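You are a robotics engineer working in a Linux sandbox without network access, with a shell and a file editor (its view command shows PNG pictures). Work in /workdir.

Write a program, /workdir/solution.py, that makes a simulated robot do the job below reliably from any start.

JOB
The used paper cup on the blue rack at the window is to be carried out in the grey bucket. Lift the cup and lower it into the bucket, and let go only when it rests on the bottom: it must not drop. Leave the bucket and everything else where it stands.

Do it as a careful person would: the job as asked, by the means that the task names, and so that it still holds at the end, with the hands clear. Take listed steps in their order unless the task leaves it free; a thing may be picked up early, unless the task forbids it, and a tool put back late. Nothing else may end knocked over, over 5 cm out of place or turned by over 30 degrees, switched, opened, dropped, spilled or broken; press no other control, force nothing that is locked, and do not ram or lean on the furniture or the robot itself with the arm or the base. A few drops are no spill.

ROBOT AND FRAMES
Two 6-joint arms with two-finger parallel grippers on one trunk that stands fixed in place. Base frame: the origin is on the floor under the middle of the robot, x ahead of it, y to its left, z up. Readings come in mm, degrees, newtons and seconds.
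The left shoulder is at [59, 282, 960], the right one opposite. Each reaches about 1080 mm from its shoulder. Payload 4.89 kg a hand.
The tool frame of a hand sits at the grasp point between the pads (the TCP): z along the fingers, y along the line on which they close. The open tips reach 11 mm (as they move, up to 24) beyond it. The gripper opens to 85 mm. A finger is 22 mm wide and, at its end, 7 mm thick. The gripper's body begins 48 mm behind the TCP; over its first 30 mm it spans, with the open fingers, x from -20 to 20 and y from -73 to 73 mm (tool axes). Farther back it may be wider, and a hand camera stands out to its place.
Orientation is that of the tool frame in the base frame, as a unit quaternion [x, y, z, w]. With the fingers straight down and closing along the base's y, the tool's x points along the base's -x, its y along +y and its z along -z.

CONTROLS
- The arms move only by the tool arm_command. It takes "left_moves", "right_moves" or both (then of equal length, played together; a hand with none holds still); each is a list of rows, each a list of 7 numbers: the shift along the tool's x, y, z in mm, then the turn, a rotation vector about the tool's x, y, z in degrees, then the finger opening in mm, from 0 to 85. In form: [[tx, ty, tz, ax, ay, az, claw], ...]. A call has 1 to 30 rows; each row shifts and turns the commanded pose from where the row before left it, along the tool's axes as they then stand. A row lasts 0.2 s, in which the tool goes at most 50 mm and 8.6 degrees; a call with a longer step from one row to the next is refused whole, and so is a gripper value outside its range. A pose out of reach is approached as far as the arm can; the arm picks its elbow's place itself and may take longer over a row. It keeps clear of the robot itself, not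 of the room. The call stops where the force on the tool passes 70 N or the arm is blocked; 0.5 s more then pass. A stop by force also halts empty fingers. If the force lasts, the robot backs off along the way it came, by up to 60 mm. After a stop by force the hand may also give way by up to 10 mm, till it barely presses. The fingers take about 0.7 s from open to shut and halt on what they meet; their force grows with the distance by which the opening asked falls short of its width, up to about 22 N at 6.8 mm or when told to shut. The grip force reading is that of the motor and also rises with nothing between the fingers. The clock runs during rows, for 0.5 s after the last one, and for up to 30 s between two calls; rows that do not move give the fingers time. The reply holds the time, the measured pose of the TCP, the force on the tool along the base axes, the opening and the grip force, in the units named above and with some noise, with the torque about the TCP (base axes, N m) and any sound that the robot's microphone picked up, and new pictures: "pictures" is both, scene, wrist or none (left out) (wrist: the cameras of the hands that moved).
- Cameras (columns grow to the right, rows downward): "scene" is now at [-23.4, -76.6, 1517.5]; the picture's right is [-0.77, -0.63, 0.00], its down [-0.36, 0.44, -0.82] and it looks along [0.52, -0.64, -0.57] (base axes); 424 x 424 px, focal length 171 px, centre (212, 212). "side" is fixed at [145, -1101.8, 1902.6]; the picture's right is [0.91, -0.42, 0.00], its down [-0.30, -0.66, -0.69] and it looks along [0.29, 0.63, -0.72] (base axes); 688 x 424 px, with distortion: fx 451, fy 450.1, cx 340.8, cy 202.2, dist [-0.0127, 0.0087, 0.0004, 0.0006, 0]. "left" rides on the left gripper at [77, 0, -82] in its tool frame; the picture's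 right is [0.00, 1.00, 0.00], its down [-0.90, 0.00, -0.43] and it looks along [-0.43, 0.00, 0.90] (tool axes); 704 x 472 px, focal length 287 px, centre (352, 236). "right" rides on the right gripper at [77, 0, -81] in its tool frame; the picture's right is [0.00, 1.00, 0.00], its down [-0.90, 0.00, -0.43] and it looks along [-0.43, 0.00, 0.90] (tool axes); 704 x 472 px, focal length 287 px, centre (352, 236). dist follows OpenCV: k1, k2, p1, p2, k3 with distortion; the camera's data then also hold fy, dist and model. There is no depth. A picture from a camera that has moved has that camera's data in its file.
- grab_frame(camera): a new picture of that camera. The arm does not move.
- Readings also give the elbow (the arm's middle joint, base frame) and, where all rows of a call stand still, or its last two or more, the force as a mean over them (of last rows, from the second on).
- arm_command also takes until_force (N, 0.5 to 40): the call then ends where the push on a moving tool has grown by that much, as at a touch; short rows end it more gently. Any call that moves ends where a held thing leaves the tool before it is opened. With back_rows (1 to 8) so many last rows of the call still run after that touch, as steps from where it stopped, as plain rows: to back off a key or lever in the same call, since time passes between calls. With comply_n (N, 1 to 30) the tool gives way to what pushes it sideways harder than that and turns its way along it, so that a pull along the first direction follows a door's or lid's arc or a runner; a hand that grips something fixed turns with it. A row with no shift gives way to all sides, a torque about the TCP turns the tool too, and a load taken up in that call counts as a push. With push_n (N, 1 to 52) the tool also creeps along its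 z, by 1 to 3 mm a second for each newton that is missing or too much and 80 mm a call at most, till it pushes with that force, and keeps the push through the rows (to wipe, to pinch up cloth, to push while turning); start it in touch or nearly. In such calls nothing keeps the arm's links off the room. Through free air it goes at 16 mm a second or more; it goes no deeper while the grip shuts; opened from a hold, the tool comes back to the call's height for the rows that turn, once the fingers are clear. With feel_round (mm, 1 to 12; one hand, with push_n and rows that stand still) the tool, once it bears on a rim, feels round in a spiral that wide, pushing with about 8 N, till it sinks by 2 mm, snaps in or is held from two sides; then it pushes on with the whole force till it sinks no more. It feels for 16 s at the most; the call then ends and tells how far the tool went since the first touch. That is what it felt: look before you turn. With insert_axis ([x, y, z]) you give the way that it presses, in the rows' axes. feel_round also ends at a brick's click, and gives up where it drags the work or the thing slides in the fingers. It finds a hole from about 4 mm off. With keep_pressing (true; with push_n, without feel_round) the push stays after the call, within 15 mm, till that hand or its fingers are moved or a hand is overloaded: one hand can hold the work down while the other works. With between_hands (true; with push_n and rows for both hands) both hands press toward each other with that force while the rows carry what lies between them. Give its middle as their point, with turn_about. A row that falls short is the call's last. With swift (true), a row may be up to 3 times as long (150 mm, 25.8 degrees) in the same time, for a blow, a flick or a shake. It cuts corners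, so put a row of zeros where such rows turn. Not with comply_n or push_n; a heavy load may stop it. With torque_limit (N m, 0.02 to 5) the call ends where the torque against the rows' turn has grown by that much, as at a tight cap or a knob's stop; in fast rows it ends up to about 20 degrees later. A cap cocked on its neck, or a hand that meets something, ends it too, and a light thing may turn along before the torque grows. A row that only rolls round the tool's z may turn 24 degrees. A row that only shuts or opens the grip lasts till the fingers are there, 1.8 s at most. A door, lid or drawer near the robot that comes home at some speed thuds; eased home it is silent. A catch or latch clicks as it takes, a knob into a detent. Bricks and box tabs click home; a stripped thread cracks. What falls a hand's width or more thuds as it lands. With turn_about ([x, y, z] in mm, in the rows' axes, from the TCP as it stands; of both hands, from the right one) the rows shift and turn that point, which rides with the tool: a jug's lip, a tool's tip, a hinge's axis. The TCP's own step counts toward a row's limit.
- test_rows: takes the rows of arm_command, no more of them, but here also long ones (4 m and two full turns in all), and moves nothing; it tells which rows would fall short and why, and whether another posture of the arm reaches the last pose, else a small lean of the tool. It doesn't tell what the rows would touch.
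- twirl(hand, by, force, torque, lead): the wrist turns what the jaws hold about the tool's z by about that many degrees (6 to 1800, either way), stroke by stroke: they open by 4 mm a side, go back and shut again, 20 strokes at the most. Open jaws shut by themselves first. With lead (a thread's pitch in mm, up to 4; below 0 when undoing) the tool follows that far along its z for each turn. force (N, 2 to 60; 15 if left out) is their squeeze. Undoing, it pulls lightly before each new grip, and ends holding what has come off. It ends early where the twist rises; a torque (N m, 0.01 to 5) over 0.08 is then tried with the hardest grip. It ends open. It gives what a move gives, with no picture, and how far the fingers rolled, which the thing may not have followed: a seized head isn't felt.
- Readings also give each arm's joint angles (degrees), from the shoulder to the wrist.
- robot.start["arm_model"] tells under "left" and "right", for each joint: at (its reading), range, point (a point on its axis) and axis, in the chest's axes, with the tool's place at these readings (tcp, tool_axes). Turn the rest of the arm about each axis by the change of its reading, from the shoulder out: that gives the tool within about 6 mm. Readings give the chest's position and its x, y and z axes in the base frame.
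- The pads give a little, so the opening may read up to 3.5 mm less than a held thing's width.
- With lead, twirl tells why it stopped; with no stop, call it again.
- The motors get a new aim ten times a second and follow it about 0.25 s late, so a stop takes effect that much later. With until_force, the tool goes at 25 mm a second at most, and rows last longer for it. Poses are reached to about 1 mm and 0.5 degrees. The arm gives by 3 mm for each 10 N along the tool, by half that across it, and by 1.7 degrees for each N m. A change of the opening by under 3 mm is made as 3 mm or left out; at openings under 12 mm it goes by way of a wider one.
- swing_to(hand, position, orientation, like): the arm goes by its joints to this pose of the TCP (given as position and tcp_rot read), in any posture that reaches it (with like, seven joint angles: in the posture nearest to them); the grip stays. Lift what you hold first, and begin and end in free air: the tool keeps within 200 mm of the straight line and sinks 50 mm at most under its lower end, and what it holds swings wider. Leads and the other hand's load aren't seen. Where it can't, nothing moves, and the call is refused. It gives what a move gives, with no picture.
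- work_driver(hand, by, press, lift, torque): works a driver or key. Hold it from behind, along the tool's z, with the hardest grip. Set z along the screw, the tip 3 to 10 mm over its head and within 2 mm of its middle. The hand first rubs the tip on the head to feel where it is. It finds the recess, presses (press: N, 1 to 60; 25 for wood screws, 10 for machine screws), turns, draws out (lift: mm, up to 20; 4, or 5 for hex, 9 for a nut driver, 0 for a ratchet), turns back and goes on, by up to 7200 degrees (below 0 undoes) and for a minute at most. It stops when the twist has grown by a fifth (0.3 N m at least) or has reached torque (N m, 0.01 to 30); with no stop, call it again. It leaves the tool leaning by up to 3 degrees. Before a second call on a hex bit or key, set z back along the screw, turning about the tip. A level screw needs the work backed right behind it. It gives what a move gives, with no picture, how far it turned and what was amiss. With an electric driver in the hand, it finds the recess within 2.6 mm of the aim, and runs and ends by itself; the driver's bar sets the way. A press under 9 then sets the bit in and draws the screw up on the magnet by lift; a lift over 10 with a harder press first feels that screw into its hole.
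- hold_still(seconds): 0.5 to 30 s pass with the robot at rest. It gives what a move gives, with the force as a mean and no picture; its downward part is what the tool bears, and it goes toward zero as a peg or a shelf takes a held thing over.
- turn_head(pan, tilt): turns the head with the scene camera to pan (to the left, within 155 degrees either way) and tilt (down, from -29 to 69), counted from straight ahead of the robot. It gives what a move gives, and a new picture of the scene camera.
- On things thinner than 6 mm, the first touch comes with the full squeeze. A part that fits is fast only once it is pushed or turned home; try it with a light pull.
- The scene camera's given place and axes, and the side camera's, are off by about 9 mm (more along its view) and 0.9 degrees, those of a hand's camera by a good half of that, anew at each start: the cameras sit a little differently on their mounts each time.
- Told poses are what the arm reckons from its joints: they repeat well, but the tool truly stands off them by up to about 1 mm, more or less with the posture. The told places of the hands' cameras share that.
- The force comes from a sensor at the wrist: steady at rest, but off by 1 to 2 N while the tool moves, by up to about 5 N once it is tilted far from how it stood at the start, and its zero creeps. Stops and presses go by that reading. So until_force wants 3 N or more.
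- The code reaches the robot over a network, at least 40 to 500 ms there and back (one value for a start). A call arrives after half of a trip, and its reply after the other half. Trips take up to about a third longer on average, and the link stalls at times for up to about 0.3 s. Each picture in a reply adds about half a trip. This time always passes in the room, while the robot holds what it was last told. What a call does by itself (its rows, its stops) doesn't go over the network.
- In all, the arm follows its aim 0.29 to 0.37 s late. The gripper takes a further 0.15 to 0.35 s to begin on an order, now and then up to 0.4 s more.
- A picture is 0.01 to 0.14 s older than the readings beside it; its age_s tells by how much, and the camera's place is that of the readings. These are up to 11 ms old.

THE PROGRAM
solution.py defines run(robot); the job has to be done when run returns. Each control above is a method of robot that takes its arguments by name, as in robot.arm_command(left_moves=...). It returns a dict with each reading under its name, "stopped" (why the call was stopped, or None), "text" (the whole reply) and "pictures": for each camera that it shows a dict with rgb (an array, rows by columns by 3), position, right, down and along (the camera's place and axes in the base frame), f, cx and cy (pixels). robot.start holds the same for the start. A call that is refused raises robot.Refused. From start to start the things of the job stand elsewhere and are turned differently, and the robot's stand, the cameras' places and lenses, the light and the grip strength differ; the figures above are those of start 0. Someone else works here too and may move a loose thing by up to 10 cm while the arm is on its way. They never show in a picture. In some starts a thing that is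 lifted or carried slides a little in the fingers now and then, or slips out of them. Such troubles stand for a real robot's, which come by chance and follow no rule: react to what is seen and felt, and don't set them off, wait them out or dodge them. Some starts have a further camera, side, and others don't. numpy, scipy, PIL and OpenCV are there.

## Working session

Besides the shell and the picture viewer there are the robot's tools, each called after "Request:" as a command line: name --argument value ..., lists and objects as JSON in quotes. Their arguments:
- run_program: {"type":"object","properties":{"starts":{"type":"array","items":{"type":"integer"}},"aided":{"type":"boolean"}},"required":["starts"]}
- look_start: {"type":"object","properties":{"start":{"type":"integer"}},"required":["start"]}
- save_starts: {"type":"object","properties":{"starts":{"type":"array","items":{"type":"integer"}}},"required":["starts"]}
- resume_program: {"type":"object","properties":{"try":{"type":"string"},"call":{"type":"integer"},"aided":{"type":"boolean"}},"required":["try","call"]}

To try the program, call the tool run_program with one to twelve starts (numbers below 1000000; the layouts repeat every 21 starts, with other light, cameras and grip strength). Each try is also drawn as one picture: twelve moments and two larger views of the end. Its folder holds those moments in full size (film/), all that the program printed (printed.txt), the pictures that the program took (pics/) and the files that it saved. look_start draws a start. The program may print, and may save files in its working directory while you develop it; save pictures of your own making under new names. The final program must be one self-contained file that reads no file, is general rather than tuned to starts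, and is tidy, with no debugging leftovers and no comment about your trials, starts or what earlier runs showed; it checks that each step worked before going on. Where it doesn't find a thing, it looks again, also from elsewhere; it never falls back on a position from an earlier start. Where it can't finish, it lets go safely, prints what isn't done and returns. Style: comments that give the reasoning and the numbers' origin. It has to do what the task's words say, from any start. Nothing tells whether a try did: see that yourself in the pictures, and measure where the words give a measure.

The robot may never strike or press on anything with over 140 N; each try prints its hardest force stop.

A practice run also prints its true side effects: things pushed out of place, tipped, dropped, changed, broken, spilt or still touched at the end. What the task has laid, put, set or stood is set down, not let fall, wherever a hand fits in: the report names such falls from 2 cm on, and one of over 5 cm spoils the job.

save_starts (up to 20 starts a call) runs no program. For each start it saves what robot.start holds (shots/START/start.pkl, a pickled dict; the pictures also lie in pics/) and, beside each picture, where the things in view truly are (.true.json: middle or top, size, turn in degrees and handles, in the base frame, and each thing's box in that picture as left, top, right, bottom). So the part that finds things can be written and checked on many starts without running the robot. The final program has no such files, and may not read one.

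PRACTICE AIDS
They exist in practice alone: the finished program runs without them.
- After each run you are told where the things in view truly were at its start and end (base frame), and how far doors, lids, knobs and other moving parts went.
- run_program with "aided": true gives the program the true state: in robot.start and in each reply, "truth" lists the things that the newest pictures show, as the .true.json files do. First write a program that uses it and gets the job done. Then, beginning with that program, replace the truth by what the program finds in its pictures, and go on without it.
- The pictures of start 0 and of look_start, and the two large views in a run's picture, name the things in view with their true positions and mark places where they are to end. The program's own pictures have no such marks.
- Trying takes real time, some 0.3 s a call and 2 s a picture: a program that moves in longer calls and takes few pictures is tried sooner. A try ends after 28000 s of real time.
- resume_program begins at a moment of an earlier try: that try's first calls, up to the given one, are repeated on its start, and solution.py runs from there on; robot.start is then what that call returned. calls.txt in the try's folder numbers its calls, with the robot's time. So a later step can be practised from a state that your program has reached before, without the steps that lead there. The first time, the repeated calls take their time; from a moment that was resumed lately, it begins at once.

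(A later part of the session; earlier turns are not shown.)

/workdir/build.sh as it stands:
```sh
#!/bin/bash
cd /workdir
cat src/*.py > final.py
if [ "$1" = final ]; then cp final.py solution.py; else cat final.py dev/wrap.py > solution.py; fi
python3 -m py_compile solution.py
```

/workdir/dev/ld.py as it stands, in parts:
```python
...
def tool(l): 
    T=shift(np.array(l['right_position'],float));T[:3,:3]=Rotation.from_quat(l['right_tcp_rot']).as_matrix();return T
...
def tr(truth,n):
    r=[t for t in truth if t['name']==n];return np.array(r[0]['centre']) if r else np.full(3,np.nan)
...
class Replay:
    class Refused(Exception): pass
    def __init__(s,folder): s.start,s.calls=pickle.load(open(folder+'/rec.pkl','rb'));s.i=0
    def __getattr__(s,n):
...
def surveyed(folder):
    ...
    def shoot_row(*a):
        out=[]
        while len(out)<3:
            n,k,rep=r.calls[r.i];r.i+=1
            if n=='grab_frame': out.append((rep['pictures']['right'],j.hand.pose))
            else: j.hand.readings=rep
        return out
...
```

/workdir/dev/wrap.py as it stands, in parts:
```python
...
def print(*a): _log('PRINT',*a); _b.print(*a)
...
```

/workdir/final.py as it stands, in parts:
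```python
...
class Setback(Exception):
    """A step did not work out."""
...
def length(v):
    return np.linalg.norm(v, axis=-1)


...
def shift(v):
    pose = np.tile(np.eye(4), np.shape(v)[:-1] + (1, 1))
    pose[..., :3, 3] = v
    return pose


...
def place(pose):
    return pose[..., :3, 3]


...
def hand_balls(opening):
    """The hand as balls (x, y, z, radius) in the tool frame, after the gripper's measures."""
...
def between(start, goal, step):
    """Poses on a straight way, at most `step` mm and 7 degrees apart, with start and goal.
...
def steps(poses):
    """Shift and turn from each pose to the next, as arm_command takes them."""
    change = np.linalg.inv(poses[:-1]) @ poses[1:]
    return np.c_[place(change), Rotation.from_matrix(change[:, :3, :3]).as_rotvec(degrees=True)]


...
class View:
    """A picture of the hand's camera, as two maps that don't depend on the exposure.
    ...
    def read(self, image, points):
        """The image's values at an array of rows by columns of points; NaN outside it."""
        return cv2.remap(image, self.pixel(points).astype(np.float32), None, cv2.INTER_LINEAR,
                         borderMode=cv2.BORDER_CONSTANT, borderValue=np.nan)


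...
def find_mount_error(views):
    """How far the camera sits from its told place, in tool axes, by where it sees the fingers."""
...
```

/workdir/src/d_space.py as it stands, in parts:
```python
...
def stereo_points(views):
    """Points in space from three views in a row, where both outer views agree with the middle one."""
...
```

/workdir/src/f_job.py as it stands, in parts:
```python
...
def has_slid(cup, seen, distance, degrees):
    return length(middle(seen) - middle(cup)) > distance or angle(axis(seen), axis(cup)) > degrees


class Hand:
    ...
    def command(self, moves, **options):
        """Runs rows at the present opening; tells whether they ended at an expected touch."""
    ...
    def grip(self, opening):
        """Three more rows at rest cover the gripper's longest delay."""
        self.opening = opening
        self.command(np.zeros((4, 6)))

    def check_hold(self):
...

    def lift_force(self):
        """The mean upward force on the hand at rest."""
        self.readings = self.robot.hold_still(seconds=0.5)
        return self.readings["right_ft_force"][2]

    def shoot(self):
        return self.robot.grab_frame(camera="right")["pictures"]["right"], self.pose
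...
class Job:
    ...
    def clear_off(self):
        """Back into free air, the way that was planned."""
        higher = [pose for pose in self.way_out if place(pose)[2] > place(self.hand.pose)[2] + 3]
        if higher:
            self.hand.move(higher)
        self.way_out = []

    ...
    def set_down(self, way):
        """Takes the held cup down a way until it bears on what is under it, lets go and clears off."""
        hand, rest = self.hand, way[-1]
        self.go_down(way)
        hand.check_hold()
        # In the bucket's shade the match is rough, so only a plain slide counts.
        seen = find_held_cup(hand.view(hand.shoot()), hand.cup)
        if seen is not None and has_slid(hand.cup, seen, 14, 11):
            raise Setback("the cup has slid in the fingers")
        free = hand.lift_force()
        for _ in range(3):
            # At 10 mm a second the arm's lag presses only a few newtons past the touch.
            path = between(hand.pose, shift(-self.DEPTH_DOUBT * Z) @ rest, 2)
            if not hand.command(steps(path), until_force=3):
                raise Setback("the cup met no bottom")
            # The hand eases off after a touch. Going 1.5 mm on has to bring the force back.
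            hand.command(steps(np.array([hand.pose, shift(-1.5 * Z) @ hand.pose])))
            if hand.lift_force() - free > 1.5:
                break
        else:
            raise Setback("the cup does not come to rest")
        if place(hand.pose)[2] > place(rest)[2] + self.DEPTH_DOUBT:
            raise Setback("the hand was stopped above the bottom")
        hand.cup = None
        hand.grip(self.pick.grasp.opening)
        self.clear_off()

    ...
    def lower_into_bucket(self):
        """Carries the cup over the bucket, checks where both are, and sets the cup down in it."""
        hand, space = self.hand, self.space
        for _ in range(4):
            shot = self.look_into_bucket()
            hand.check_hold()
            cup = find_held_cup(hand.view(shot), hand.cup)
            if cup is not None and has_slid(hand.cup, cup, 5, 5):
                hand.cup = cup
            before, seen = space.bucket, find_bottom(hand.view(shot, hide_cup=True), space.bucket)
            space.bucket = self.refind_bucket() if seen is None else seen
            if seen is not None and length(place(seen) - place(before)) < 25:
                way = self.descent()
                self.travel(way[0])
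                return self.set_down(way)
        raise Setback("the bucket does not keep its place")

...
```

View /workdir/runs/013_start0/film.png

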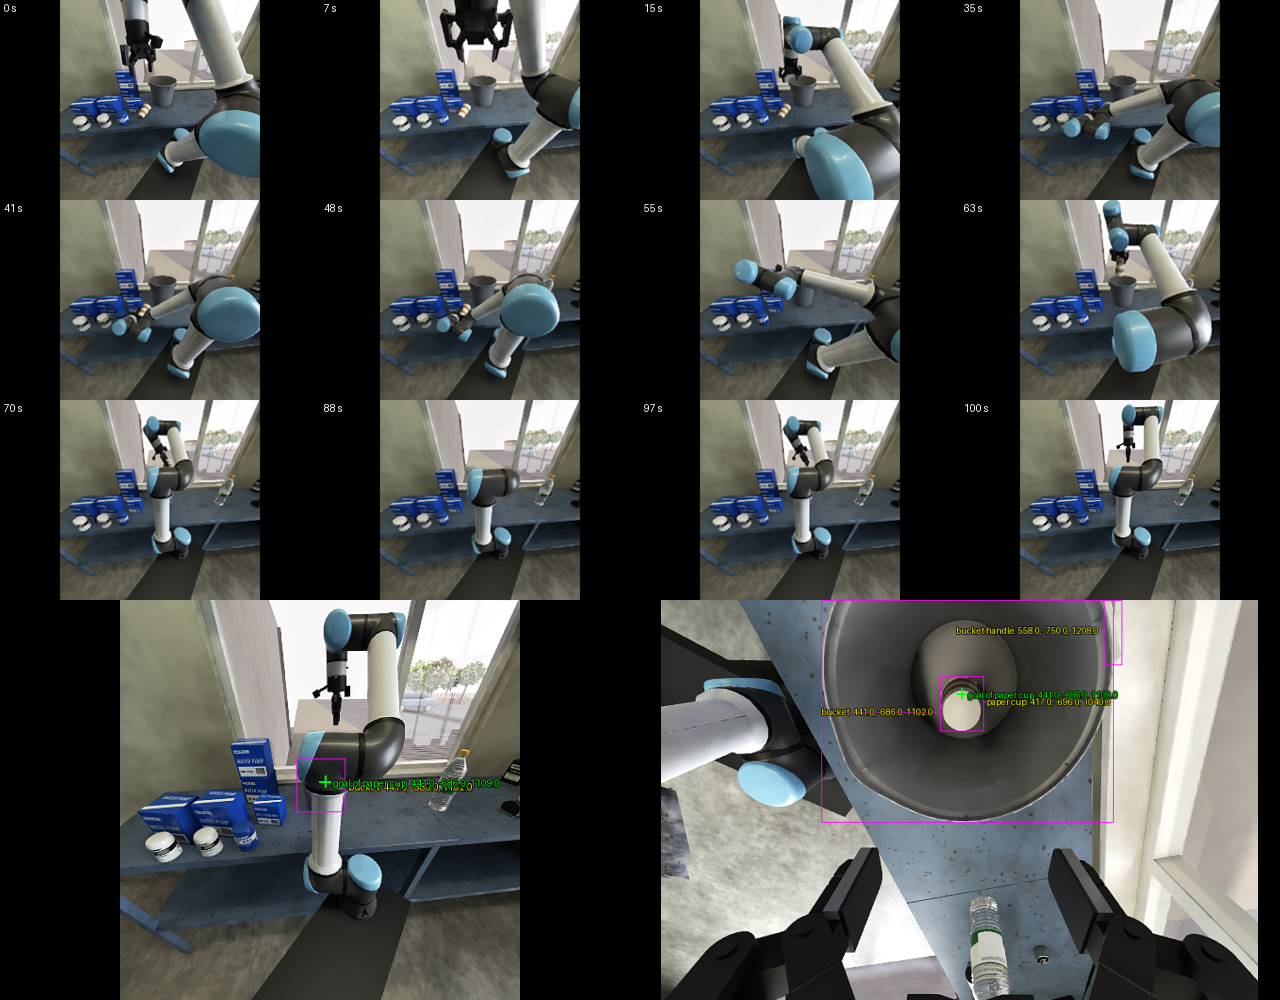

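```bash
cd /workdir && python3 - <<'E'
def sub(path, old, new, count=1):
    s=open(path).read(); assert old in s,(path,old); open(path,'w').write(s.replace(old,new,count))
f='src/f_job.py'
sub(f,'''        """Three more rows at rest cover the gripper's longest delay."""
        self.opening = opening
        self.command(np.zeros((4, 6)))
''','''        """Sets the opening and waits till the fingers, which start late, are at rest."""
        self.opening = opening
        self.command(np.zeros((3, 6)))
        for _ in range(4):
            before = self.readings["right_gripper_width"]
            self.readings = self.robot.hold_still(seconds=0.5)
            if abs(self.readings["right_gripper_width"] - before) < 0.6:
                break
''')
sub(f,'''    def lift_force(self):
        """The mean upward force on the hand at rest."""
        self.readings = self.robot.hold_still(seconds=0.5)
        return self.readings["right_ft_force"][2]

''','')
s=open(f).read()
a=s.index('        free = hand.lift_force()'); b=s.index('        hand.cup = None\n        hand.grip(self.pick.grasp.opening)\n        self.clear_off()')
s=s[:a]+'''        # A touch that comes again at the same height is no noise of the force sensor.
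        for _ in range(4):
            before = place(hand.pose)
            # At 10 mm a second the arm's lag presses only a few newtons past the touch.
            path = between(hand.pose, shift(-self.DEPTH_DOUBT * Z) @ rest, 2)
            if not hand.command(steps(path), until_force=3):
                raise Setback("the cup met no bottom")
            if length(place(hand.pose) - before) < 3:
                break
        else:
            raise Setback("the cup does not come to rest")
        if place(hand.pose)[2] > place(rest)[2] + self.DEPTH_DOUBT:
            raise Setback("the hand was stopped above the bottom")
        # The hand eases off after a touch; a millimetre on, the cup bears on the bottom again.
        hand.command(steps(np.array([hand.pose, shift(-Z) @ hand.pose])))
'''+s[b:]
s=s.replace("has_slid(hand.cup, cup, 5, 5)","has_slid(hand.cup, cup, 10, 7)")
open(f,'w').write(s)
E
./build.sh
```

```text
(no output)
```

Request:
run_program --starts '[1,2,3,4,5,6,7,8,9,10]' --aided true

```text
start 1: the program ran to its end; ended at 84 s after 41 calls; force stops 0; side effects: none; picture: runs/014_start1/film.png
truly, at the start (base frame, mm): paper cup middle [593.0, -9.0, 1036.0], turned 176.0 degrees; bucket middle [691.0, -230.0, 1102.0], turned -171.0 degrees; bucket handle middle [670.0, -99.0, 1208.0], turned to 93.0 degrees (shut 93.0, open -93.0)
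truly, at the end (base frame, mm): paper cup middle [707.0, -245.0, 1040.0], turned 164.0 degrees; bucket middle [691.0, -230.0, 1102.0], turned -171.0 degrees; bucket handle middle [670.0, -99.0, 1208.0], turned to 93.0 degrees (shut 93.0, open -93.0)
truly, parts that move: bucket handle turns from 93 (shut) to -93 (open) degrees: 93 at the start, 93 to 93 on the way, 93 at the end
The cup rests on the bottom of the bucket.

start 2: the program ran to its end; ended at 381 s after 250 calls; force stops 0; side effects: none; picture: runs/014_start2/film.png
truly, at the start (base frame, mm): paper cup middle [603.0, 201.0, 1036.0], turned -76.0 degrees; bucket middle [653.0, -120.0, 1102.0], turned -163.0 degrees; bucket handle middle [615.0, 7.0, 1208.0], turned to 93.0 degrees (shut 93.0, open -93.0)
truly, at the end (base frame, mm): paper cup middle [670.0, -134.0, 1040.0], turned -102.0 degrees; bucket middle [653.0, -120.0, 1102.0], turned -163.0 degrees
truly, parts that move: bucket handle turns from 93 (shut) to -93 (open) degrees: 93 at the start, 93 to 93 on the way, 93 at the end
Setback: the cup has been moved.
Setback: the cup does not show in the bucket.
Setback: the cup is not in sight.
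Setback: the cup is not in sight.
Setback: the cup is not in sight.
Setback: the cup is not in sight.
Setback: the cup is not in sight.
Setback: the cup is not in sight.
Not done: the cup is not in the bucket (too many setbacks).

start 3: the program ran to its end; ended at 107 s after 60 calls; force stops 0; side effects: none; picture: runs/014_start3/film.png
truly, at the start (base frame, mm): paper cup middle [565.0, 84.0, 1036.0], turned 85.0 degrees; bucket middle [848.0, -134.0, 1102.0], turned -81.0 degrees; bucket handle middle [717.0, -155.0, 1208.0], turned to 93.0 degrees (shut 93.0, open -93.0)
truly, at the end (base frame, mm): paper cup middle [863.0, -119.0, 1040.0], turned 151.0 degrees; bucket middle [848.0, -134.0, 1102.0], turned -81.0 degrees; bucket handle middle [717.0, -155.0, 1208.0], turned to 93.0 degrees (shut 93.0, open -93.0); water pump box middle [940.0, 274.0, 1225.0], turned -93.0 degrees
truly, parts that move: bucket handle turns from 93 (shut) to -93 (open) degrees: 93 at the start, 93 to 93 on the way, 93 at the end
Setback: the cup has been moved.
The cup rests on the bottom of the bucket.

start 4: the program ran to its end; ended at 87 s after 41 calls; force stops 0; side effects: none; picture: runs/014_start4/film.png
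truly, at the start (base frame, mm): paper cup middle [502.0, 135.0, 1036.0], turned 165.0 degrees; bucket middle [686.0, -164.0, 1102.0], turned 142.0 degrees
truly, at the end (base frame, mm): paper cup middle [708.0, -178.0, 1040.0], turned 139.0 degrees; bucket middle [686.0, -164.0, 1102.0], turned 142.0 degrees; bucket handle middle [767.0, -59.0, 1208.0], turned to 93.0 degrees (shut 93.0, open -93.0)
truly, parts that move: bucket handle turns from 93 (shut) to -93 (open) degrees: 93 at the start, 93 to 93 on the way, 93 at the end
The cup rests on the bottom of the bucket.

start 5: the program ran to its end; ended at 74 s after 39 calls; force stops 0; side effects: none; picture: runs/014_start5/film.png
truly, at the start (base frame, mm): paper cup middle [595.0, -6.0, 1036.0], turned -16.0 degrees; bucket middle [640.0, -224.0, 1102.0], turned 2.0 degrees; bucket handle middle [644.0, -357.0, 1208.0], turned to 93.0 degrees (shut 93.0, open -93.0)
truly, at the end (base frame, mm): paper cup middle [661.0, -239.0, 1040.0], turned -28.0 degrees; bucket middle [640.0, -224.0, 1102.0], turned 2.0 degrees; bucket handle middle [644.0, -357.0, 1208.0], turned to 93.0 degrees (shut 93.0, open -93.0)
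truly, parts that move: bucket handle turns from 93 (shut) to -93 (open) degrees: 93 at the start, 93 to 93 on the way, 93 at the end
The cup rests on the bottom of the bucket.

start 6: the program ran to its end; ended at 106 s after 60 calls; force stops 0; side effects: none; picture: runs/014_start6/film.png
truly, at the start (base frame, mm): paper cup middle [556.0, 116.0, 1036.0], turned 137.0 degrees; bucket middle [779.0, -59.0, 1102.0], turned 84.0 degrees
truly, at the end (base frame, mm): paper cup middle [813.0, -58.0, 1040.0], turned 144.0 degrees; bucket middle [779.0, -59.0, 1102.0], turned 84.0 degrees; bucket handle middle [911.0, -73.0, 1208.0], turned to 93.0 degrees (shut 93.0, open -93.0); water pump box middle [940.0, 328.0, 1225.0], turned -93.0 degrees; belt tensioner box middle [740.0, 246.0, 1030.0], turned -102.0 degrees
truly, parts that move: bucket handle turns from 93 (shut) to -93 (open) degrees: 93 at the start, 93 to 93 on the way, 93 at the end
Setback: the cup has been moved.
The cup rests on the bottom of the bucket.

start 7: the program ran to its end; ended at 355 s after 224 calls; force stops 0; side effects: none; picture: runs/014_start7/film.png
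truly, at the start (base frame, mm): paper cup middle [576.0, 65.0, 1036.0], turned 175.0 degrees; bucket middle [720.0, -225.0, 1102.0], turned -32.0 degrees; bucket handle middle [650.0, -338.0, 1208.0], turned to 93.0 degrees (shut 93.0, open -93.0)
truly, at the end (base frame, mm): paper cup middle [742.0, -243.0, 1040.0], turned 147.0 degrees; bucket middle [720.0, -225.0, 1102.0], turned -32.0 degrees
truly, parts that move: bucket handle turns from 93 (shut) to -93 (open) degrees: 93 at the start, 93 to 93 on the way, 93 at the end
Setback: the cup has been moved.
Setback: the cup has slid in the fingers.
Setback: the cup does not show in the bucket.
Setback: the cup is not in sight.
Setback: the cup is not in sight.
Setback: the cup is not in sight.
Setback: the cup is not in sight.
Setback: the cup is not in sight.
Not done: the cup is not in the bucket (too many setbacks).

start 8: the program ran to its end; ended at 122 s after 58 calls; force stops 0; side effects: none; picture: runs/014_start8/film.png
truly, at the start (base frame, mm): paper cup middle [505.0, 222.0, 1036.0], turned -71.0 degrees; bucket middle [706.0, -160.0, 1102.0], turned -9.0 degrees; bucket handle middle [686.0, -291.0, 1208.0], turned to 93.0 degrees (shut 93.0, open -93.0)
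truly, at the end (base frame, mm): paper cup middle [725.0, -177.0, 1040.0], turned -98.0 degrees; bucket middle [706.0, -160.0, 1102.0], turned -9.0 degrees; bucket handle middle [686.0, -291.0, 1208.0], turned to 93.0 degrees (shut 93.0, open -93.0)
truly, parts that move: bucket handle turns from 93 (shut) to -93 (open) degrees: 93 at the start, 93 to 93 on the way, 93 at the end
Setback: the cup has been moved.
The cup rests on the bottom of the bucket.

start 9: the program ran to its end; ended at 86 s after 53 calls; force stops 0; side effects: none; picture: runs/014_start9/film.png
truly, at the start (base frame, mm): paper cup middle [641.0, 148.0, 1036.0], turned 87.0 degrees; bucket middle [708.0, -93.0, 1102.0], turned -106.0 degrees; bucket handle middle [580.0, -57.0, 1208.0], turned to 93.0 degrees (shut 93.0, open -93.0)
truly, at the end (base frame, mm): paper cup middle [722.0, -106.0, 1040.0], turned 44.0 degrees; bucket middle [708.0, -93.0, 1102.0], turned -106.0 degrees; bucket handle middle [580.0, -57.0, 1208.0], turned to 93.0 degrees (shut 93.0, open -93.0)
truly, parts that move: bucket handle turns from 93 (shut) to -93 (open) degrees: 93 at the start, 93 to 93 on the way, 93 at the end
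Setback: the cup is not where it seemed to be.
The cup rests on the bottom of the bucket.

start 10: the program ran to its end; ended at 83 s after 43 calls; force stops 0; side effects: none; picture: runs/014_start10/film.png
truly, at the start (base frame, mm): paper cup middle [471.0, 146.0, 1036.0], turned 100.0 degrees; bucket middle [790.0, -192.0, 1102.0], turned -9.0 degrees
truly, at the end (base frame, mm): paper cup middle [810.0, -205.0, 1040.0], turned 72.0 degrees; bucket middle [790.0, -192.0, 1102.0], turned -9.0 degrees; bucket handle middle [770.0, -323.0, 1208.0], turned to 93.0 degrees (shut 93.0, open -93.0)
truly, parts that move: bucket handle turns from 93 (shut) to -93 (open) degrees: 93 at the start, 93 to 93 on the way, 93 at the end
The cup rests on the bottom of the bucket.
```

```bash
cd /workdir && for s in 2 3 6 7 8 9; do echo == $s; grep -n -m1 -B9 "PRINT Setback" runs/014_start$s/log.txt | cut -c1-190 | grep -v "plan_travel\|front_edge"; done; echo; grep -h -A1 "look_into_bucket>shoot.*1040.0\]" runs/014_start*/log.txt | grep find_cup | cut -c1-150; grep -B4 "has slid" runs/014_start7/log.txt | cut -c1-200
```

```text
== 2
22-    refit_bucket [ 655.8 -116.2  968.3] 0.0s
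24-    plan_pick hold 0.0 z [ -3.2  11.8 -99.3] x [-96.6 -25.9   0. ] at [ 614.6  165.6 1092.3] roll 20 cost 132 in [  0.    0.  123.2] out [-49.4 -43.8 291.9] 0.1s
26-  #14 19.2 move>command>f 7 [617.3, 157.4, 1285.5] F [-0.3, 0.5, 1.7] w 44.4 0.2 q [34, 38, 0, 24, 82, 83, 19] 
27-  #15 24.6 move>command>f 8 [616.7, 157.8, 1177.2] F [-0.1, 0.0, 0.4] w 44.4 0.1 q [34, 44, 0, 24, 74, 83, 20] 
28-  #16 25.9 move>command>f 1 [617.0, 156.9, 1160.7] F [0.0, 0.5, -0.2] w 44.4 0.1 q [34, 48, 0, 19, 69, 84, 19] 
29-  #17 pic take>shoot>f [('paper cup', [595.0, 123.0, 1036.0], 0), ('bucket', [653.0, -120.0, 1102.0], 0)]
30-    track_cup [ 604.9  217.1 1040.3] t0 h0 0.22
31:PRINT Setback: the cup has been moved.
== 3
22-    refit_bucket [ 845.6 -131.5  966.8] 0.0s
24-    plan_pick hold 0.0 z [ -6.1  10.6 -99.3] x [-86.6 -50.    0. ] at [ 581.1   53.7 1090.8] roll -1 cost 1 in [  0.    0.  123.2] out [-15.7  -8.7 298.4] 0.1s
26-  #14 20.5 move>command>f 6 [585.8, 45.7, 1284.1] F [0.1, -0.3, -0.1] w 44.0 0.0 q [28, 34, 0, 23, 60, 83, -2] 
27-  #15 25.9 move>command>f 8 [585.5, 46.1, 1175.8] F [-0.4, -0.2, 0.7] w 44.0 0.1 q [28, 28, 0, 50, 78, 83, -2] 
28-  #16 27.4 move>command>f 1 [585.4, 46.2, 1160.6] F [-0.5, -0.3, 0.3] w 44.0 0.1 q [28, 28, 0, 52, 80, 83, -2] 
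29-  #17 pic take>shoot>f [('paper cup', [578.0, 10.0, 1036.0], 0), ('bucket', [848.0, -134.0, 1102.0], 0)]
30-    track_cup [ 562.5   86.9 1031.5] t0 h0 0.17
31:PRINT Setback: the cup has been moved.
== 6
28-  #16 25.9 move>command>f 1 [521.1, 144.4, 1163.5] F [-0.1, 0.0, -0.2] w 44.0 0.1 q [42, 34, 0, 42, 76, 97, -2] 
29-  #17 pic take>shoot>f [('paper cup', [556.0, 116.0, 1036.0], 0), ('bucket', [779.0, -59.0, 1102.0], 0)]
30-    track_cup [ 555.1  115.1 1034.1] t0 h0 0.96
31-  #18 27.2 move>command>f 1 [522.6, 148.0, 1161.5] F [0.0, 0.1, 0.0] w 44.0 0.1 q [43, 35, 0, 41, 76, 97, -2] 
32-  #19 pic take>shoot>f [('paper cup', [556.0, 116.0, 1036.0], 0), ('bucket', [779.0, -59.0, 1102.0], 0)]
33-    track_cup [ 554.9  115.  1034.5] t0 h0 0.96
34-  #20 29.6 move>command>f 2 [525.7, 143.2, 1127.1] F [-0.2, 0.3, 0.4] w 44.0 0.1 q [42, 33, 0, 49, 83, 97, -3] 
35-  #21 pic take>shoot>f [('paper cup', [602.0, 45.0, 1036.0], 0), ('bucket', [779.0, -59.0, 1102.0], 0)]
36-    track_cup [ 535.5  103.7 1020.4] t0 h0 0.15
37:PRINT Setback: the cup has been moved.
== 7
22-    refit_bucket [ 726.6 -231.1  969.8] 0.0s
24-    plan_pick hold 0.0 z [ -6.1  10.6 -99.3] x [-86.6 -50.    0. ] at [ 593.5   31.5 1093.8] roll -3 cost 3 in [  0.    0.  123.2] out [-16.1  -8.1 298.8] 0.2s
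26-  #14 20.6 move>command>f 6 [597.1, 23.0, 1285.9] F [0.3, -0.3, 0.4] w 44.4 0.1 q [26, 33, 0, 25, 60, 83, -4] 
27-  #15 26.0 move>command>f 8 [598.0, 24.6, 1178.6] F [0.6, -0.1, 0.1] w 44.4 0.0 q [26, 28, 0, 50, 77, 83, -4] 
28-  #16 27.4 move>command>f 1 [597.6, 23.6, 1163.2] F [0.2, 0.0, 0.5] w 44.4 0.0 q [26, 27, 0, 53, 80, 83, -4] 
29-  #17 pic take>shoot>f [('paper cup', [565.0, 0.0, 1036.0], 0), ('bucket', [720.0, -225.0, 1102.0], 0)]
30-    track_cup [ 570.2   67.7 1039.1] t0 h0 0.12
31:PRINT Setback: the cup has been moved.
== 8
22-    refit_bucket [ 716.2 -161.1  968.7] 0.0s
24-    plan_pick hold 0.0 z [ -8.6   8.6 -99.3] x [-70.7 -70.7   0. ] at [ 531.4  193.7 1092.7] roll -5 cost 5 in [  0.    0.  123.2] out [-20.3 -17.2 296.1] 0.1s
26-  #14 26.2 move>command>f 6 [536.8, 188.3, 1286.0] F [0.6, 0.7, 0.8] w 44.3 0.0 q [40, 37, 0, 23, 75, 83, -5] 
27-  #15 31.7 move>command>f 8 [537.8, 186.8, 1177.2] F [-0.1, 0.1, 0.7] w 44.3 0.0 q [40, 44, 0, 23, 67, 83, -5] 
28-  #16 33.3 move>command>f 1 [538.1, 188.1, 1162.6] F [0.2, 0.1, 0.8] w 44.3 0.1 q [40, 43, 0, 27, 69, 83, -5] 
29-  #17 pic take>shoot>f [('paper cup', [547.0, 153.0, 1036.0], 0), ('bucket', [706.0, -160.0, 1102.0], 0)]
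30-    track_cup [ 499.3  207.6 1043.4] t0 h0 0.14
31:PRINT Setback: the cup has been moved.
== 9
14-  #8 12.4 move>command>f 11 [605.0, 80.9, 1386.2] F [-0.3, -0.4, 1.0] w 85.1 0.1 q [32, 19, 0, 48, 105, 88, 14] 
15-  #9 pic shoot_row>shoot>f [('paper cup', [641.0, 148.0, 1036.0], 0), ('bucket', [708.0, -93.0, 1102.0], 0)]
16-  #10 13.8 move>command>f 2 [582.4, 134.1, 1395.0] F [0.4, -0.4, 0.2] w 85.1 0.0 q [37, 24, 0, 38, 100, 92, 19] 
17-  #11 pic shoot_row>shoot>f [('paper cup', [641.0, 148.0, 1036.0], 0), ('bucket', [708.0, -93.0, 1102.0], 0)]
18-  #12 14.9 move>command>f 2 [561.2, 188.0, 1405.1] F [0.4, -0.3, 0.2] w 85.1 0.0 q [42, 32, 0, 25, 94, 95, 23] 
19-  #13 pic shoot_row>shoot>f [('paper cup', [641.0, 148.0, 1036.0], 0), ('bucket', [708.0, -93.0, 1102.0], 0)]
20-    rack_height 1090.0 0.0s
21-    find_cup [ 591.1  160.3 1125.1] t84 h-31 0.19 | [ 630.5  145.3 1156. ] t180 h0 0.18 | [ 677.3  276.6 1156. ] t0 h0 0.17
22:PRINT Setback: the cup is not where it seemed to be.

    find_cup [ 704.  -248.7 1035.8] t0 h0 0.55 | [ 672.2 -205.  1035.8] t0 h0 0.20 | [ 719.5 -273.3 1004.9] t84 h19 0.17
    find_cup [ 810.6 -203.4 1035.4] t0 h0 0.65 | [ 772.3 -165.8 1035.4] t0 h0 0.29 | [ 826.7 -196.8 1004.4] t84 h116 0.22
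    find_cup [ 676.7 -135.8 1037.4] t0 h0 0.27 | [ 603.6 -100.3 1037.4] t0 h0 0.24 | [ 612.5  -79.5 1037.4] t180 h0 0.17
    find_cup [ 861.8 -119.6 1035.1] t0 h0 0.48 | [ 815.2 -182.8 1035.1] t0 h0 0.22 | [ 905.1  -92.5 1004.1] t84 h139 0.20
    find_cup [ 713.  -180.3 1035.1] t0 h0 0.36 | [ 646.3 -138.1 1035.1] t0 h0 0.20 | [ 647.4 -123.7 1035.1] t180 h0 0.18
    find_cup [ 661.6 -240.2 1035. ] t0 h0 0.48 | [ 593.5 -204.2 1035. ] t0 h0 0.31 | [ 589.5 -197.6 1035. ] t180 h0 0.18
    find_cup [ 814.1  -60.2 1036.1] t0 h0 0.78 | [ 750.   -41.2 1036.1] t0 h0 0.28 | [ 833.4  -39.8 1005.2] t84 h-41 0.23
    find_cup [ 749.7 -243.7 1035.5] t0 h0 0.31 | [ 692.4 -195.7 1035.5] t0 h0 0.28 | [ 689.7 -182.2 1035.5] t180 h0 0.17
    find_cup [ 726.2 -179.3 1034.9] t0 h0 0.57 | [ 667.2 -133.8 1034.9] t0 h0 0.21 | [ 777.6 -169.6 1003.9] t84 h-95 0.16
    find_cup [ 721.6 -106.3 1036.2] t0 h0 0.73 | [ 676.7  -66.8 1036.2] t0 h0 0.25 | [ 728.9 -111.1 1005.2] t84 h39 0.19
  #49 89.4 move>command>f 15 [726.0, -204.0, 1131.6] F [-0.3, 0.3, 0.0] w 6.4 35.7 q [9, 27, 0, 58, 87, 97, -11] 
  #50 pic set_down>shoot>f [('paper cup', [739.0, -240.0, 1079.0], 1), ('bucket', [720.0, -225.0, 1102.0], 0)]
    find_held_cup [ 775.5 -234.4 1103. ] t39 h-168 0.41 | [ 739.2 -234.7 1077.8] t5 h-106 0.37
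    find_held_cup (array([-36., -12., -28.]), 39.1) 0.1s
PRINT Setback: the cup has slid in the fingers.
```

Request:
run_program --starts '[11,12,13,14,15,16,17,18,19,20]' --aided true

```text
start 11: the program ran to its end; ended at 88 s after 41 calls; force stops 0; side effects: none; picture: runs/015_start11/film.png
truly, at the start (base frame, mm): paper cup middle [620.0, 5.0, 1036.0], turned -101.0 degrees; bucket middle [855.0, -317.0, 1102.0], turned 166.0 degrees
truly, at the end (base frame, mm): paper cup middle [877.0, -333.0, 1040.0], turned -114.0 degrees; bucket middle [855.0, -317.0, 1102.0], turned 166.0 degrees; bucket handle middle [888.0, -188.0, 1208.0], turned to 93.0 degrees (shut 93.0, open -93.0)
truly, parts that move: bucket handle turns from 93 (shut) to -93 (open) degrees: 93 at the start, 93 to 93 on the way, 93 at the end
The cup rests on the bottom of the bucket.

start 12: the program ran to its end; ended at 127 s after 97 calls; force stops 0; side effects: none; picture: runs/015_start12/film.png
truly, at the start (base frame, mm): paper cup middle [579.0, 238.0, 1036.0], turned -70.0 degrees; bucket middle [778.0, -107.0, 1102.0], turned -39.0 degrees; bucket handle middle [695.0, -211.0, 1208.0], turned to 93.0 degrees (shut 93.0, open -93.0)
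truly, at the end (base frame, mm): paper cup middle [579.0, 238.0, 1036.0], turned -70.0 degrees; bucket middle [778.0, -107.0, 1102.0], turned -39.0 degrees; oil filter middle [580.0, 407.0, 1024.0], turned -90.0 degrees
truly, parts that move: bucket handle turns from 93 (shut) to -93 (open) degrees: 93 at the start, 93 to 93 on the way, 93 at the end
Setback: the cup is not where it seemed to be.
Setback: the cup is not where it seemed to be.
Setback: the cup is not where it seemed to be.
Setback: the cup is not where it seemed to be.
Setback: the cup is not where it seemed to be.
Setback: the cup is not where it seemed to be.
Setback: the cup is not where it seemed to be.
Setback: the cup is not where it seemed to be.
Not done: the cup is not in the bucket (too many setbacks).

start 13: the program ran to its end; ended at 137 s after 57 calls; force stops 0; side effects: none; picture: runs/015_start13/film.png
truly, at the start (base frame, mm): paper cup middle [624.0, -187.0, 1036.0], turned 39.0 degrees; bucket middle [726.0, -506.0, 1102.0], turned -67.0 degrees; oil filter middle [560.0, 365.0, 1018.0], turned -90.0 degrees; oil filter middle [570.0, 205.0, 1018.0], turned -90.0 degrees; water pump box middle [680.0, 361.0, 1055.0], turned -102.0 degrees; water pump box middle [700.0, 182.0, 1055.0], turned -102.0 degrees; oil filter middle [580.0, 63.0, 1024.0], turned -90.0 degrees; bucket handle middle [604.0, -559.0, 1208.0], turned to 93.0 degrees (shut 93.0, open -93.0); belt tensioner box middle [740.0, -18.0, 1030.0], turned -102.0 degrees
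truly, at the end (base frame, mm): paper cup middle [749.0, -523.0, 1040.0], turned 22.0 degrees; bucket middle [726.0, -506.0, 1102.0], turned -67.0 degrees; bucket handle middle [604.0, -559.0, 1208.0], turned to 93.0 degrees (shut 93.0, open -93.0); lid middle [750.0, -858.0, 1285.0], turned -90.0 degrees
truly, parts that move: bucket handle turns from 93 (shut) to -93 (open) degrees: 93 at the start, 93 to 93 on the way, 93 at the end
Setback: the cup has slid in the fingers.
Setback: the cup has slid in the fingers.
Setback: the cup has slid in the fingers.
The cup rests on the bottom of the bucket.

start 14: the program ran to its end; ended at 78 s after 41 calls; force stops 0; side effects: none; picture: runs/015_start14/film.png
truly, at the start (base frame, mm): paper cup middle [564.0, 47.0, 1036.0], turned 71.0 degrees; bucket middle [693.0, -216.0, 1102.0], turned 128.0 degrees
truly, at the end (base frame, mm): paper cup middle [717.0, -227.0, 1040.0], turned 60.0 degrees; bucket middle [693.0, -216.0, 1102.0], turned 128.0 degrees; bucket handle middle [798.0, -135.0, 1208.0], turned to 93.0 degrees (shut 93.0, open -93.0)
truly, parts that move: bucket handle turns from 93 (shut) to -93 (open) degrees: 93 at the start, 93 to 93 on the way, 93 at the end
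The cup rests on the bottom of the bucket.

start 15: the program ran to its end; ended at 92 s after 45 calls; force stops 0; side effects: none; picture: runs/015_start15/film.png
truly, at the start (base frame, mm): paper cup middle [567.0, -45.0, 1036.0], turned -55.0 degrees; bucket middle [667.0, -345.0, 1102.0], turned 174.0 degrees; bucket handle middle [680.0, -213.0, 1208.0], turned to 93.0 degrees (shut 93.0, open -93.0)
truly, at the end (base frame, mm): paper cup middle [673.0, -364.0, 1040.0], turned -116.0 degrees; bucket middle [667.0, -345.0, 1102.0], turned 174.0 degrees; bucket handle middle [680.0, -213.0, 1208.0], turned to 93.0 degrees (shut 93.0, open -93.0)
truly, parts that move: bucket handle turns from 93 (shut) to -93 (open) degrees: 93 at the start, 93 to 93 on the way, 93 at the end
Setback: the cup has slid in the fingers.
The cup rests on the bottom of the bucket.

start 16: the program ran to its end; ended at 122 s after 64 calls; force stops 0; side effects: none; picture: runs/015_start16/film.png
truly, at the start (base frame, mm): paper cup middle [556.0, 1.0, 1036.0], turned -53.0 degrees; bucket middle [785.0, -306.0, 1102.0], turned -116.0 degrees; bucket handle middle [666.0, -248.0, 1208.0], turned to 93.0 degrees (shut 93.0, open -93.0)
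truly, at the end (base frame, mm): paper cup middle [806.0, -327.0, 1040.0], turned -84.0 degrees; bucket middle [785.0, -306.0, 1102.0], turned -116.0 degrees; bucket handle middle [666.0, -248.0, 1208.0], turned to 93.0 degrees (shut 93.0, open -93.0)
truly, parts that move: bucket handle turns from 93 (shut) to -93 (open) degrees: 93 at the start, 93 to 93 on the way, 93 at the end
Setback: the cup has been moved.
The cup rests on the bottom of the bucket.

start 17: the program ran to its end; ended at 170 s after 97 calls; force stops 0; side effects: none; picture: runs/015_start17/film.png
truly, at the start (base frame, mm): paper cup middle [665.0, 164.0, 1036.0], turned -171.0 degrees; bucket middle [718.0, -146.0, 1102.0], turned -145.0 degrees; bucket handle middle [642.0, -37.0, 1208.0], turned to 93.0 degrees (shut 93.0, open -93.0)
truly, at the end (base frame, mm): paper cup middle [665.0, 164.0, 1036.0], turned -171.0 degrees; bucket middle [718.0, -146.0, 1102.0], turned -145.0 degrees; bucket handle middle [642.0, -37.0, 1208.0], turned to 93.0 degrees (shut 93.0, open -93.0); oil filter middle [630.0, 297.0, 1024.0], turned -90.0 degrees; belt tensioner box middle [790.0, 216.0, 1030.0], turned -102.0 degrees
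truly, parts that move: bucket handle turns from 93 (shut) to -93 (open) degrees: 93 at the start, 93 to 93 on the way, 93 at the end
Setback: the cup is not where it seemed to be.
Setback: the cup is not where it seemed to be.
Setback: the cup is not where it seemed to be.
Setback: the cup is not where it seemed to be.
Setback: the cup is not where it seemed to be.
Setback: the cup is not where it seemed to be.
Setback: the cup is not where it seemed to be.
Setback: the cup is not where it seemed to be.
Not done: the cup is not in the bucket (too many setbacks).

start 18: the program ran to its end; ended at 80 s after 41 calls; force stops 0; side effects: none; picture: runs/015_start18/film.png
truly, at the start (base frame, mm): paper cup middle [596.0, 204.0, 1036.0], turned -78.0 degrees; bucket middle [730.0, -78.0, 1102.0], turned -39.0 degrees; bucket handle middle [647.0, -182.0, 1208.0], turned to 93.0 degrees (shut 93.0, open -93.0)
truly, at the end (base frame, mm): paper cup middle [746.0, -61.0, 1040.0], turned -92.0 degrees; bucket middle [730.0, -78.0, 1102.0], turned -39.0 degrees; bucket handle middle [647.0, -182.0, 1208.0], turned to 93.0 degrees (shut 93.0, open -93.0)
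truly, parts that move: bucket handle turns from 93 (shut) to -93 (open) degrees: 93 at the start, 93 to 93 on the way, 93 at the end
The cup rests on the bottom of the bucket.

start 19: the program ran to its end; ended at 119 s after 97 calls; force stops 0; side effects: none; picture: runs/015_start19/film.png
truly, at the start (base frame, mm): paper cup middle [508.0, 280.0, 1036.0], turned 31.0 degrees; bucket middle [695.0, -129.0, 1102.0], turned 26.0 degrees
truly, at the end (base frame, mm): paper cup middle [508.0, 280.0, 1036.0], turned 31.0 degrees; bucket middle [695.0, -129.0, 1102.0], turned 26.0 degrees; oil filter middle [530.0, 394.0, 1024.0], turned -90.0 degrees
Setback: the cup is not where it seemed to be.
Setback: the cup is not where it seemed to be.
Setback: the cup is not where it seemed to be.
Setback: the cup is not where it seemed to be.
Setback: the cup is not where it seemed to be.
Setback: the cup is not where it seemed to be.
Setback: the cup is not where it seemed to be.
Setback: the cup is not where it seemed to be.
Not done: the cup is not in the bucket (too many setbacks).

start 20: the program ran to its end; ended at 76 s after 43 calls; force stops 0; side effects: none; picture: runs/015_start20/film.png
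truly, at the start (base frame, mm): paper cup middle [556.0, -121.0, 1036.0], turned -95.0 degrees; bucket middle [827.0, -250.0, 1102.0], turned -4.0 degrees
truly, at the end (base frame, mm): paper cup middle [842.0, -234.0, 1040.0], turned -110.0 degrees; bucket middle [827.0, -250.0, 1102.0], turned -4.0 degrees; bucket handle middle [818.0, -383.0, 1208.0], turned to 93.0 degrees (shut 93.0, open -93.0); water pump box middle [940.0, 84.0, 1225.0], turned -93.0 degrees
truly, parts that move: bucket handle turns from 93 (shut) to -93 (open) degrees: 93 at the start, 93 to 93 on the way, 93 at the end
The cup rests on the bottom of the bucket.
```

```bash
cd /workdir && cat > /tmp/t11.py <<'E'
exec(open('/workdir/dev/ld.py').read())
def rows(folder,n=2):
    start,calls=pickle.load(open(folder+'/rec.pkl','rb'));last=start;shots=[]
    for nm,k,r in calls:
        if nm=='grab_frame': shots.append((r['pictures']['right'],tool(last)))
        else: last=r
        if len(shots)==3*n: break
    return shots
out={}
for f in sorted(glob.glob('/workdir/runs/01[345]_start*'),key=lambda f:int(f.split('start')[1])):
    sh=rows(f);e,m=find_mount_error([View(*s,np.zeros(3),np.zeros((0,4))) for s in sh[:3]])
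    vs=[View(*s,e,hand_balls(85)) for s in sh]
    txt=''
    for V in (vs[:3],vs[3:]):
        p=stereo_points(V)
        c,l=np.histogram(p[:,2],np.arange(660,1260,4));c=np.convolve(c,np.ones(3),'same');pk=[]
        c2=c.copy()
        for _ in range(3):
            i=np.argmax(c2);pk.append((int(l[i]+2),int(c2[i])));c2[max(i-6,0):i+7]=0
        txt+=f' {pk} |'
    print(f[-8:],round(m,2),txt)
E
python3 /tmp/t11.py
cat > /tmp/t12.py <<'E'
exec(open('/workdir/dev/ld.py').read())
ims=[]
for f in sorted(glob.glob('/workdir/runs/01[345]_start*'),key=lambda f:int(f.split('start')[1])):
    start,calls=pickle.load(open(f+'/rec.pkl','rb'))
    for nm,k,r in calls:
        if nm=='grab_frame' and abs(tr(r['truth'],'paper cup')[2]-1040)<1.5:
            im=r['pictures']['right']['rgb'][...,::-1].copy();cv2.putText(im,f[-8:],(10,40),0,1.2,(0,0,255),2);ims.append(cv2.resize(im,None,fx=.55,fy=.55,interpolation=cv2.INTER_AREA));break
while len(ims)%4: ims.append(ims[0]*0)
cv2.imwrite('/tmp/m.png',np.vstack([np.hstack(ims[i:i+4]) for i in range(0,len(ims),4)]))
E
python3 /tmp/t12.py
```

```text
3_start0 0.82  [(958, 18801), (986, 3727), (1014, 2498)] | [(966, 20560), (1030, 1823), (1058, 1634)] |
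4_start1 0.94  [(970, 25145), (1062, 3485), (998, 3402)] | [(970, 11194), (942, 2390), (1214, 2050)] |
4_start2 0.85  [(970, 38698), (1066, 3399), (1138, 3078)] | [(970, 4328), (1058, 3430), (1134, 3030)] |
4_start3 0.86  [(966, 26581), (994, 3147), (938, 2586)] | [(966, 29298), (1066, 3929), (1002, 2543)] |
4_start4 0.84  [(970, 29670), (1066, 3812), (998, 2949)] | [(966, 23527), (1050, 2540), (994, 2453)] |
4_start5 0.9  [(970, 16180), (998, 3874), (1066, 3396)] | [(970, 15889), (1134, 6358), (1230, 3597)] |
4_start6 0.8  [(974, 16808), (1130, 3409), (1050, 2648)] | [(970, 12307), (1054, 2172), (1090, 1592)] |
4_start7 0.85  [(974, 22168), (1062, 4557), (1002, 4037)] | [(970, 32873), (1050, 5162), (1134, 3565)] |
4_start8 0.83  [(974, 38265), (1050, 3723), (1082, 3332)] | [(970, 24076), (1050, 3560), (998, 2435)] |
4_start9 0.92  [(966, 23411), (994, 3058), (1062, 2940)] | [(1138, 4614), (970, 4439), (1090, 3282)] |
_start10 0.88  [(966, 27747), (994, 2435), (1218, 2091)] | [(966, 32170), (1038, 3699), (1066, 3301)] |
_start11 0.95  [(970, 33097), (998, 2918), (1062, 2839)] | [(970, 45703), (1138, 7398), (1062, 3686)] |
_start12 0.84  [(970, 27158), (1062, 2999), (1142, 2710)] | [(970, 12145), (1062, 3619), (1138, 2967)] |
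_start13 0.87  [(966, 24740), (1070, 4338), (994, 3638)] | [(966, 53092), (1062, 3220), (1134, 2949)] |
_start14 0.94  [(970, 22695), (998, 3463), (1066, 3020)] | [(970, 24320), (1066, 3423), (1142, 1852)] |
_start15 0.88  [(974, 23773), (1066, 5321), (1002, 3549)] | [(970, 16520), (1054, 3557), (1134, 2652)] |
_start16 0.72  [(986, 13324), (958, 4932), (1014, 4003)] | [(978, 9617), (1050, 3857), (950, 2748)] |
_start17 0.87  [(966, 34907), (1066, 3750), (1134, 3338)] | [(966, 14622), (1134, 6172), (1062, 5324)] |
_start18 0.85  [(966, 20543), (994, 1640), (1022, 1588)] | [(970, 13845), (1138, 6444), (1090, 5641)] |
_start19 0.8  [(966, 30399), (1062, 3546), (994, 3265)] | [(962, 16890), (1066, 4688), (1134, 3908)] |
_start20 0.9  [(970, 20356), (1054, 5199), (998, 4349)] | [(966, 17083), (1058, 1695), (994, 1379)] |
_start21 0.85  [(962, 17268), (990, 3240), (1054, 2480)] | [(970, 10621), (1034, 2042), (1062, 2023)] |
_start42 0.65  [(974, 25727), (1050, 4166), (1130, 3861)] | [(970, 22336), (1038, 5529), (1090, 3518)] |
```

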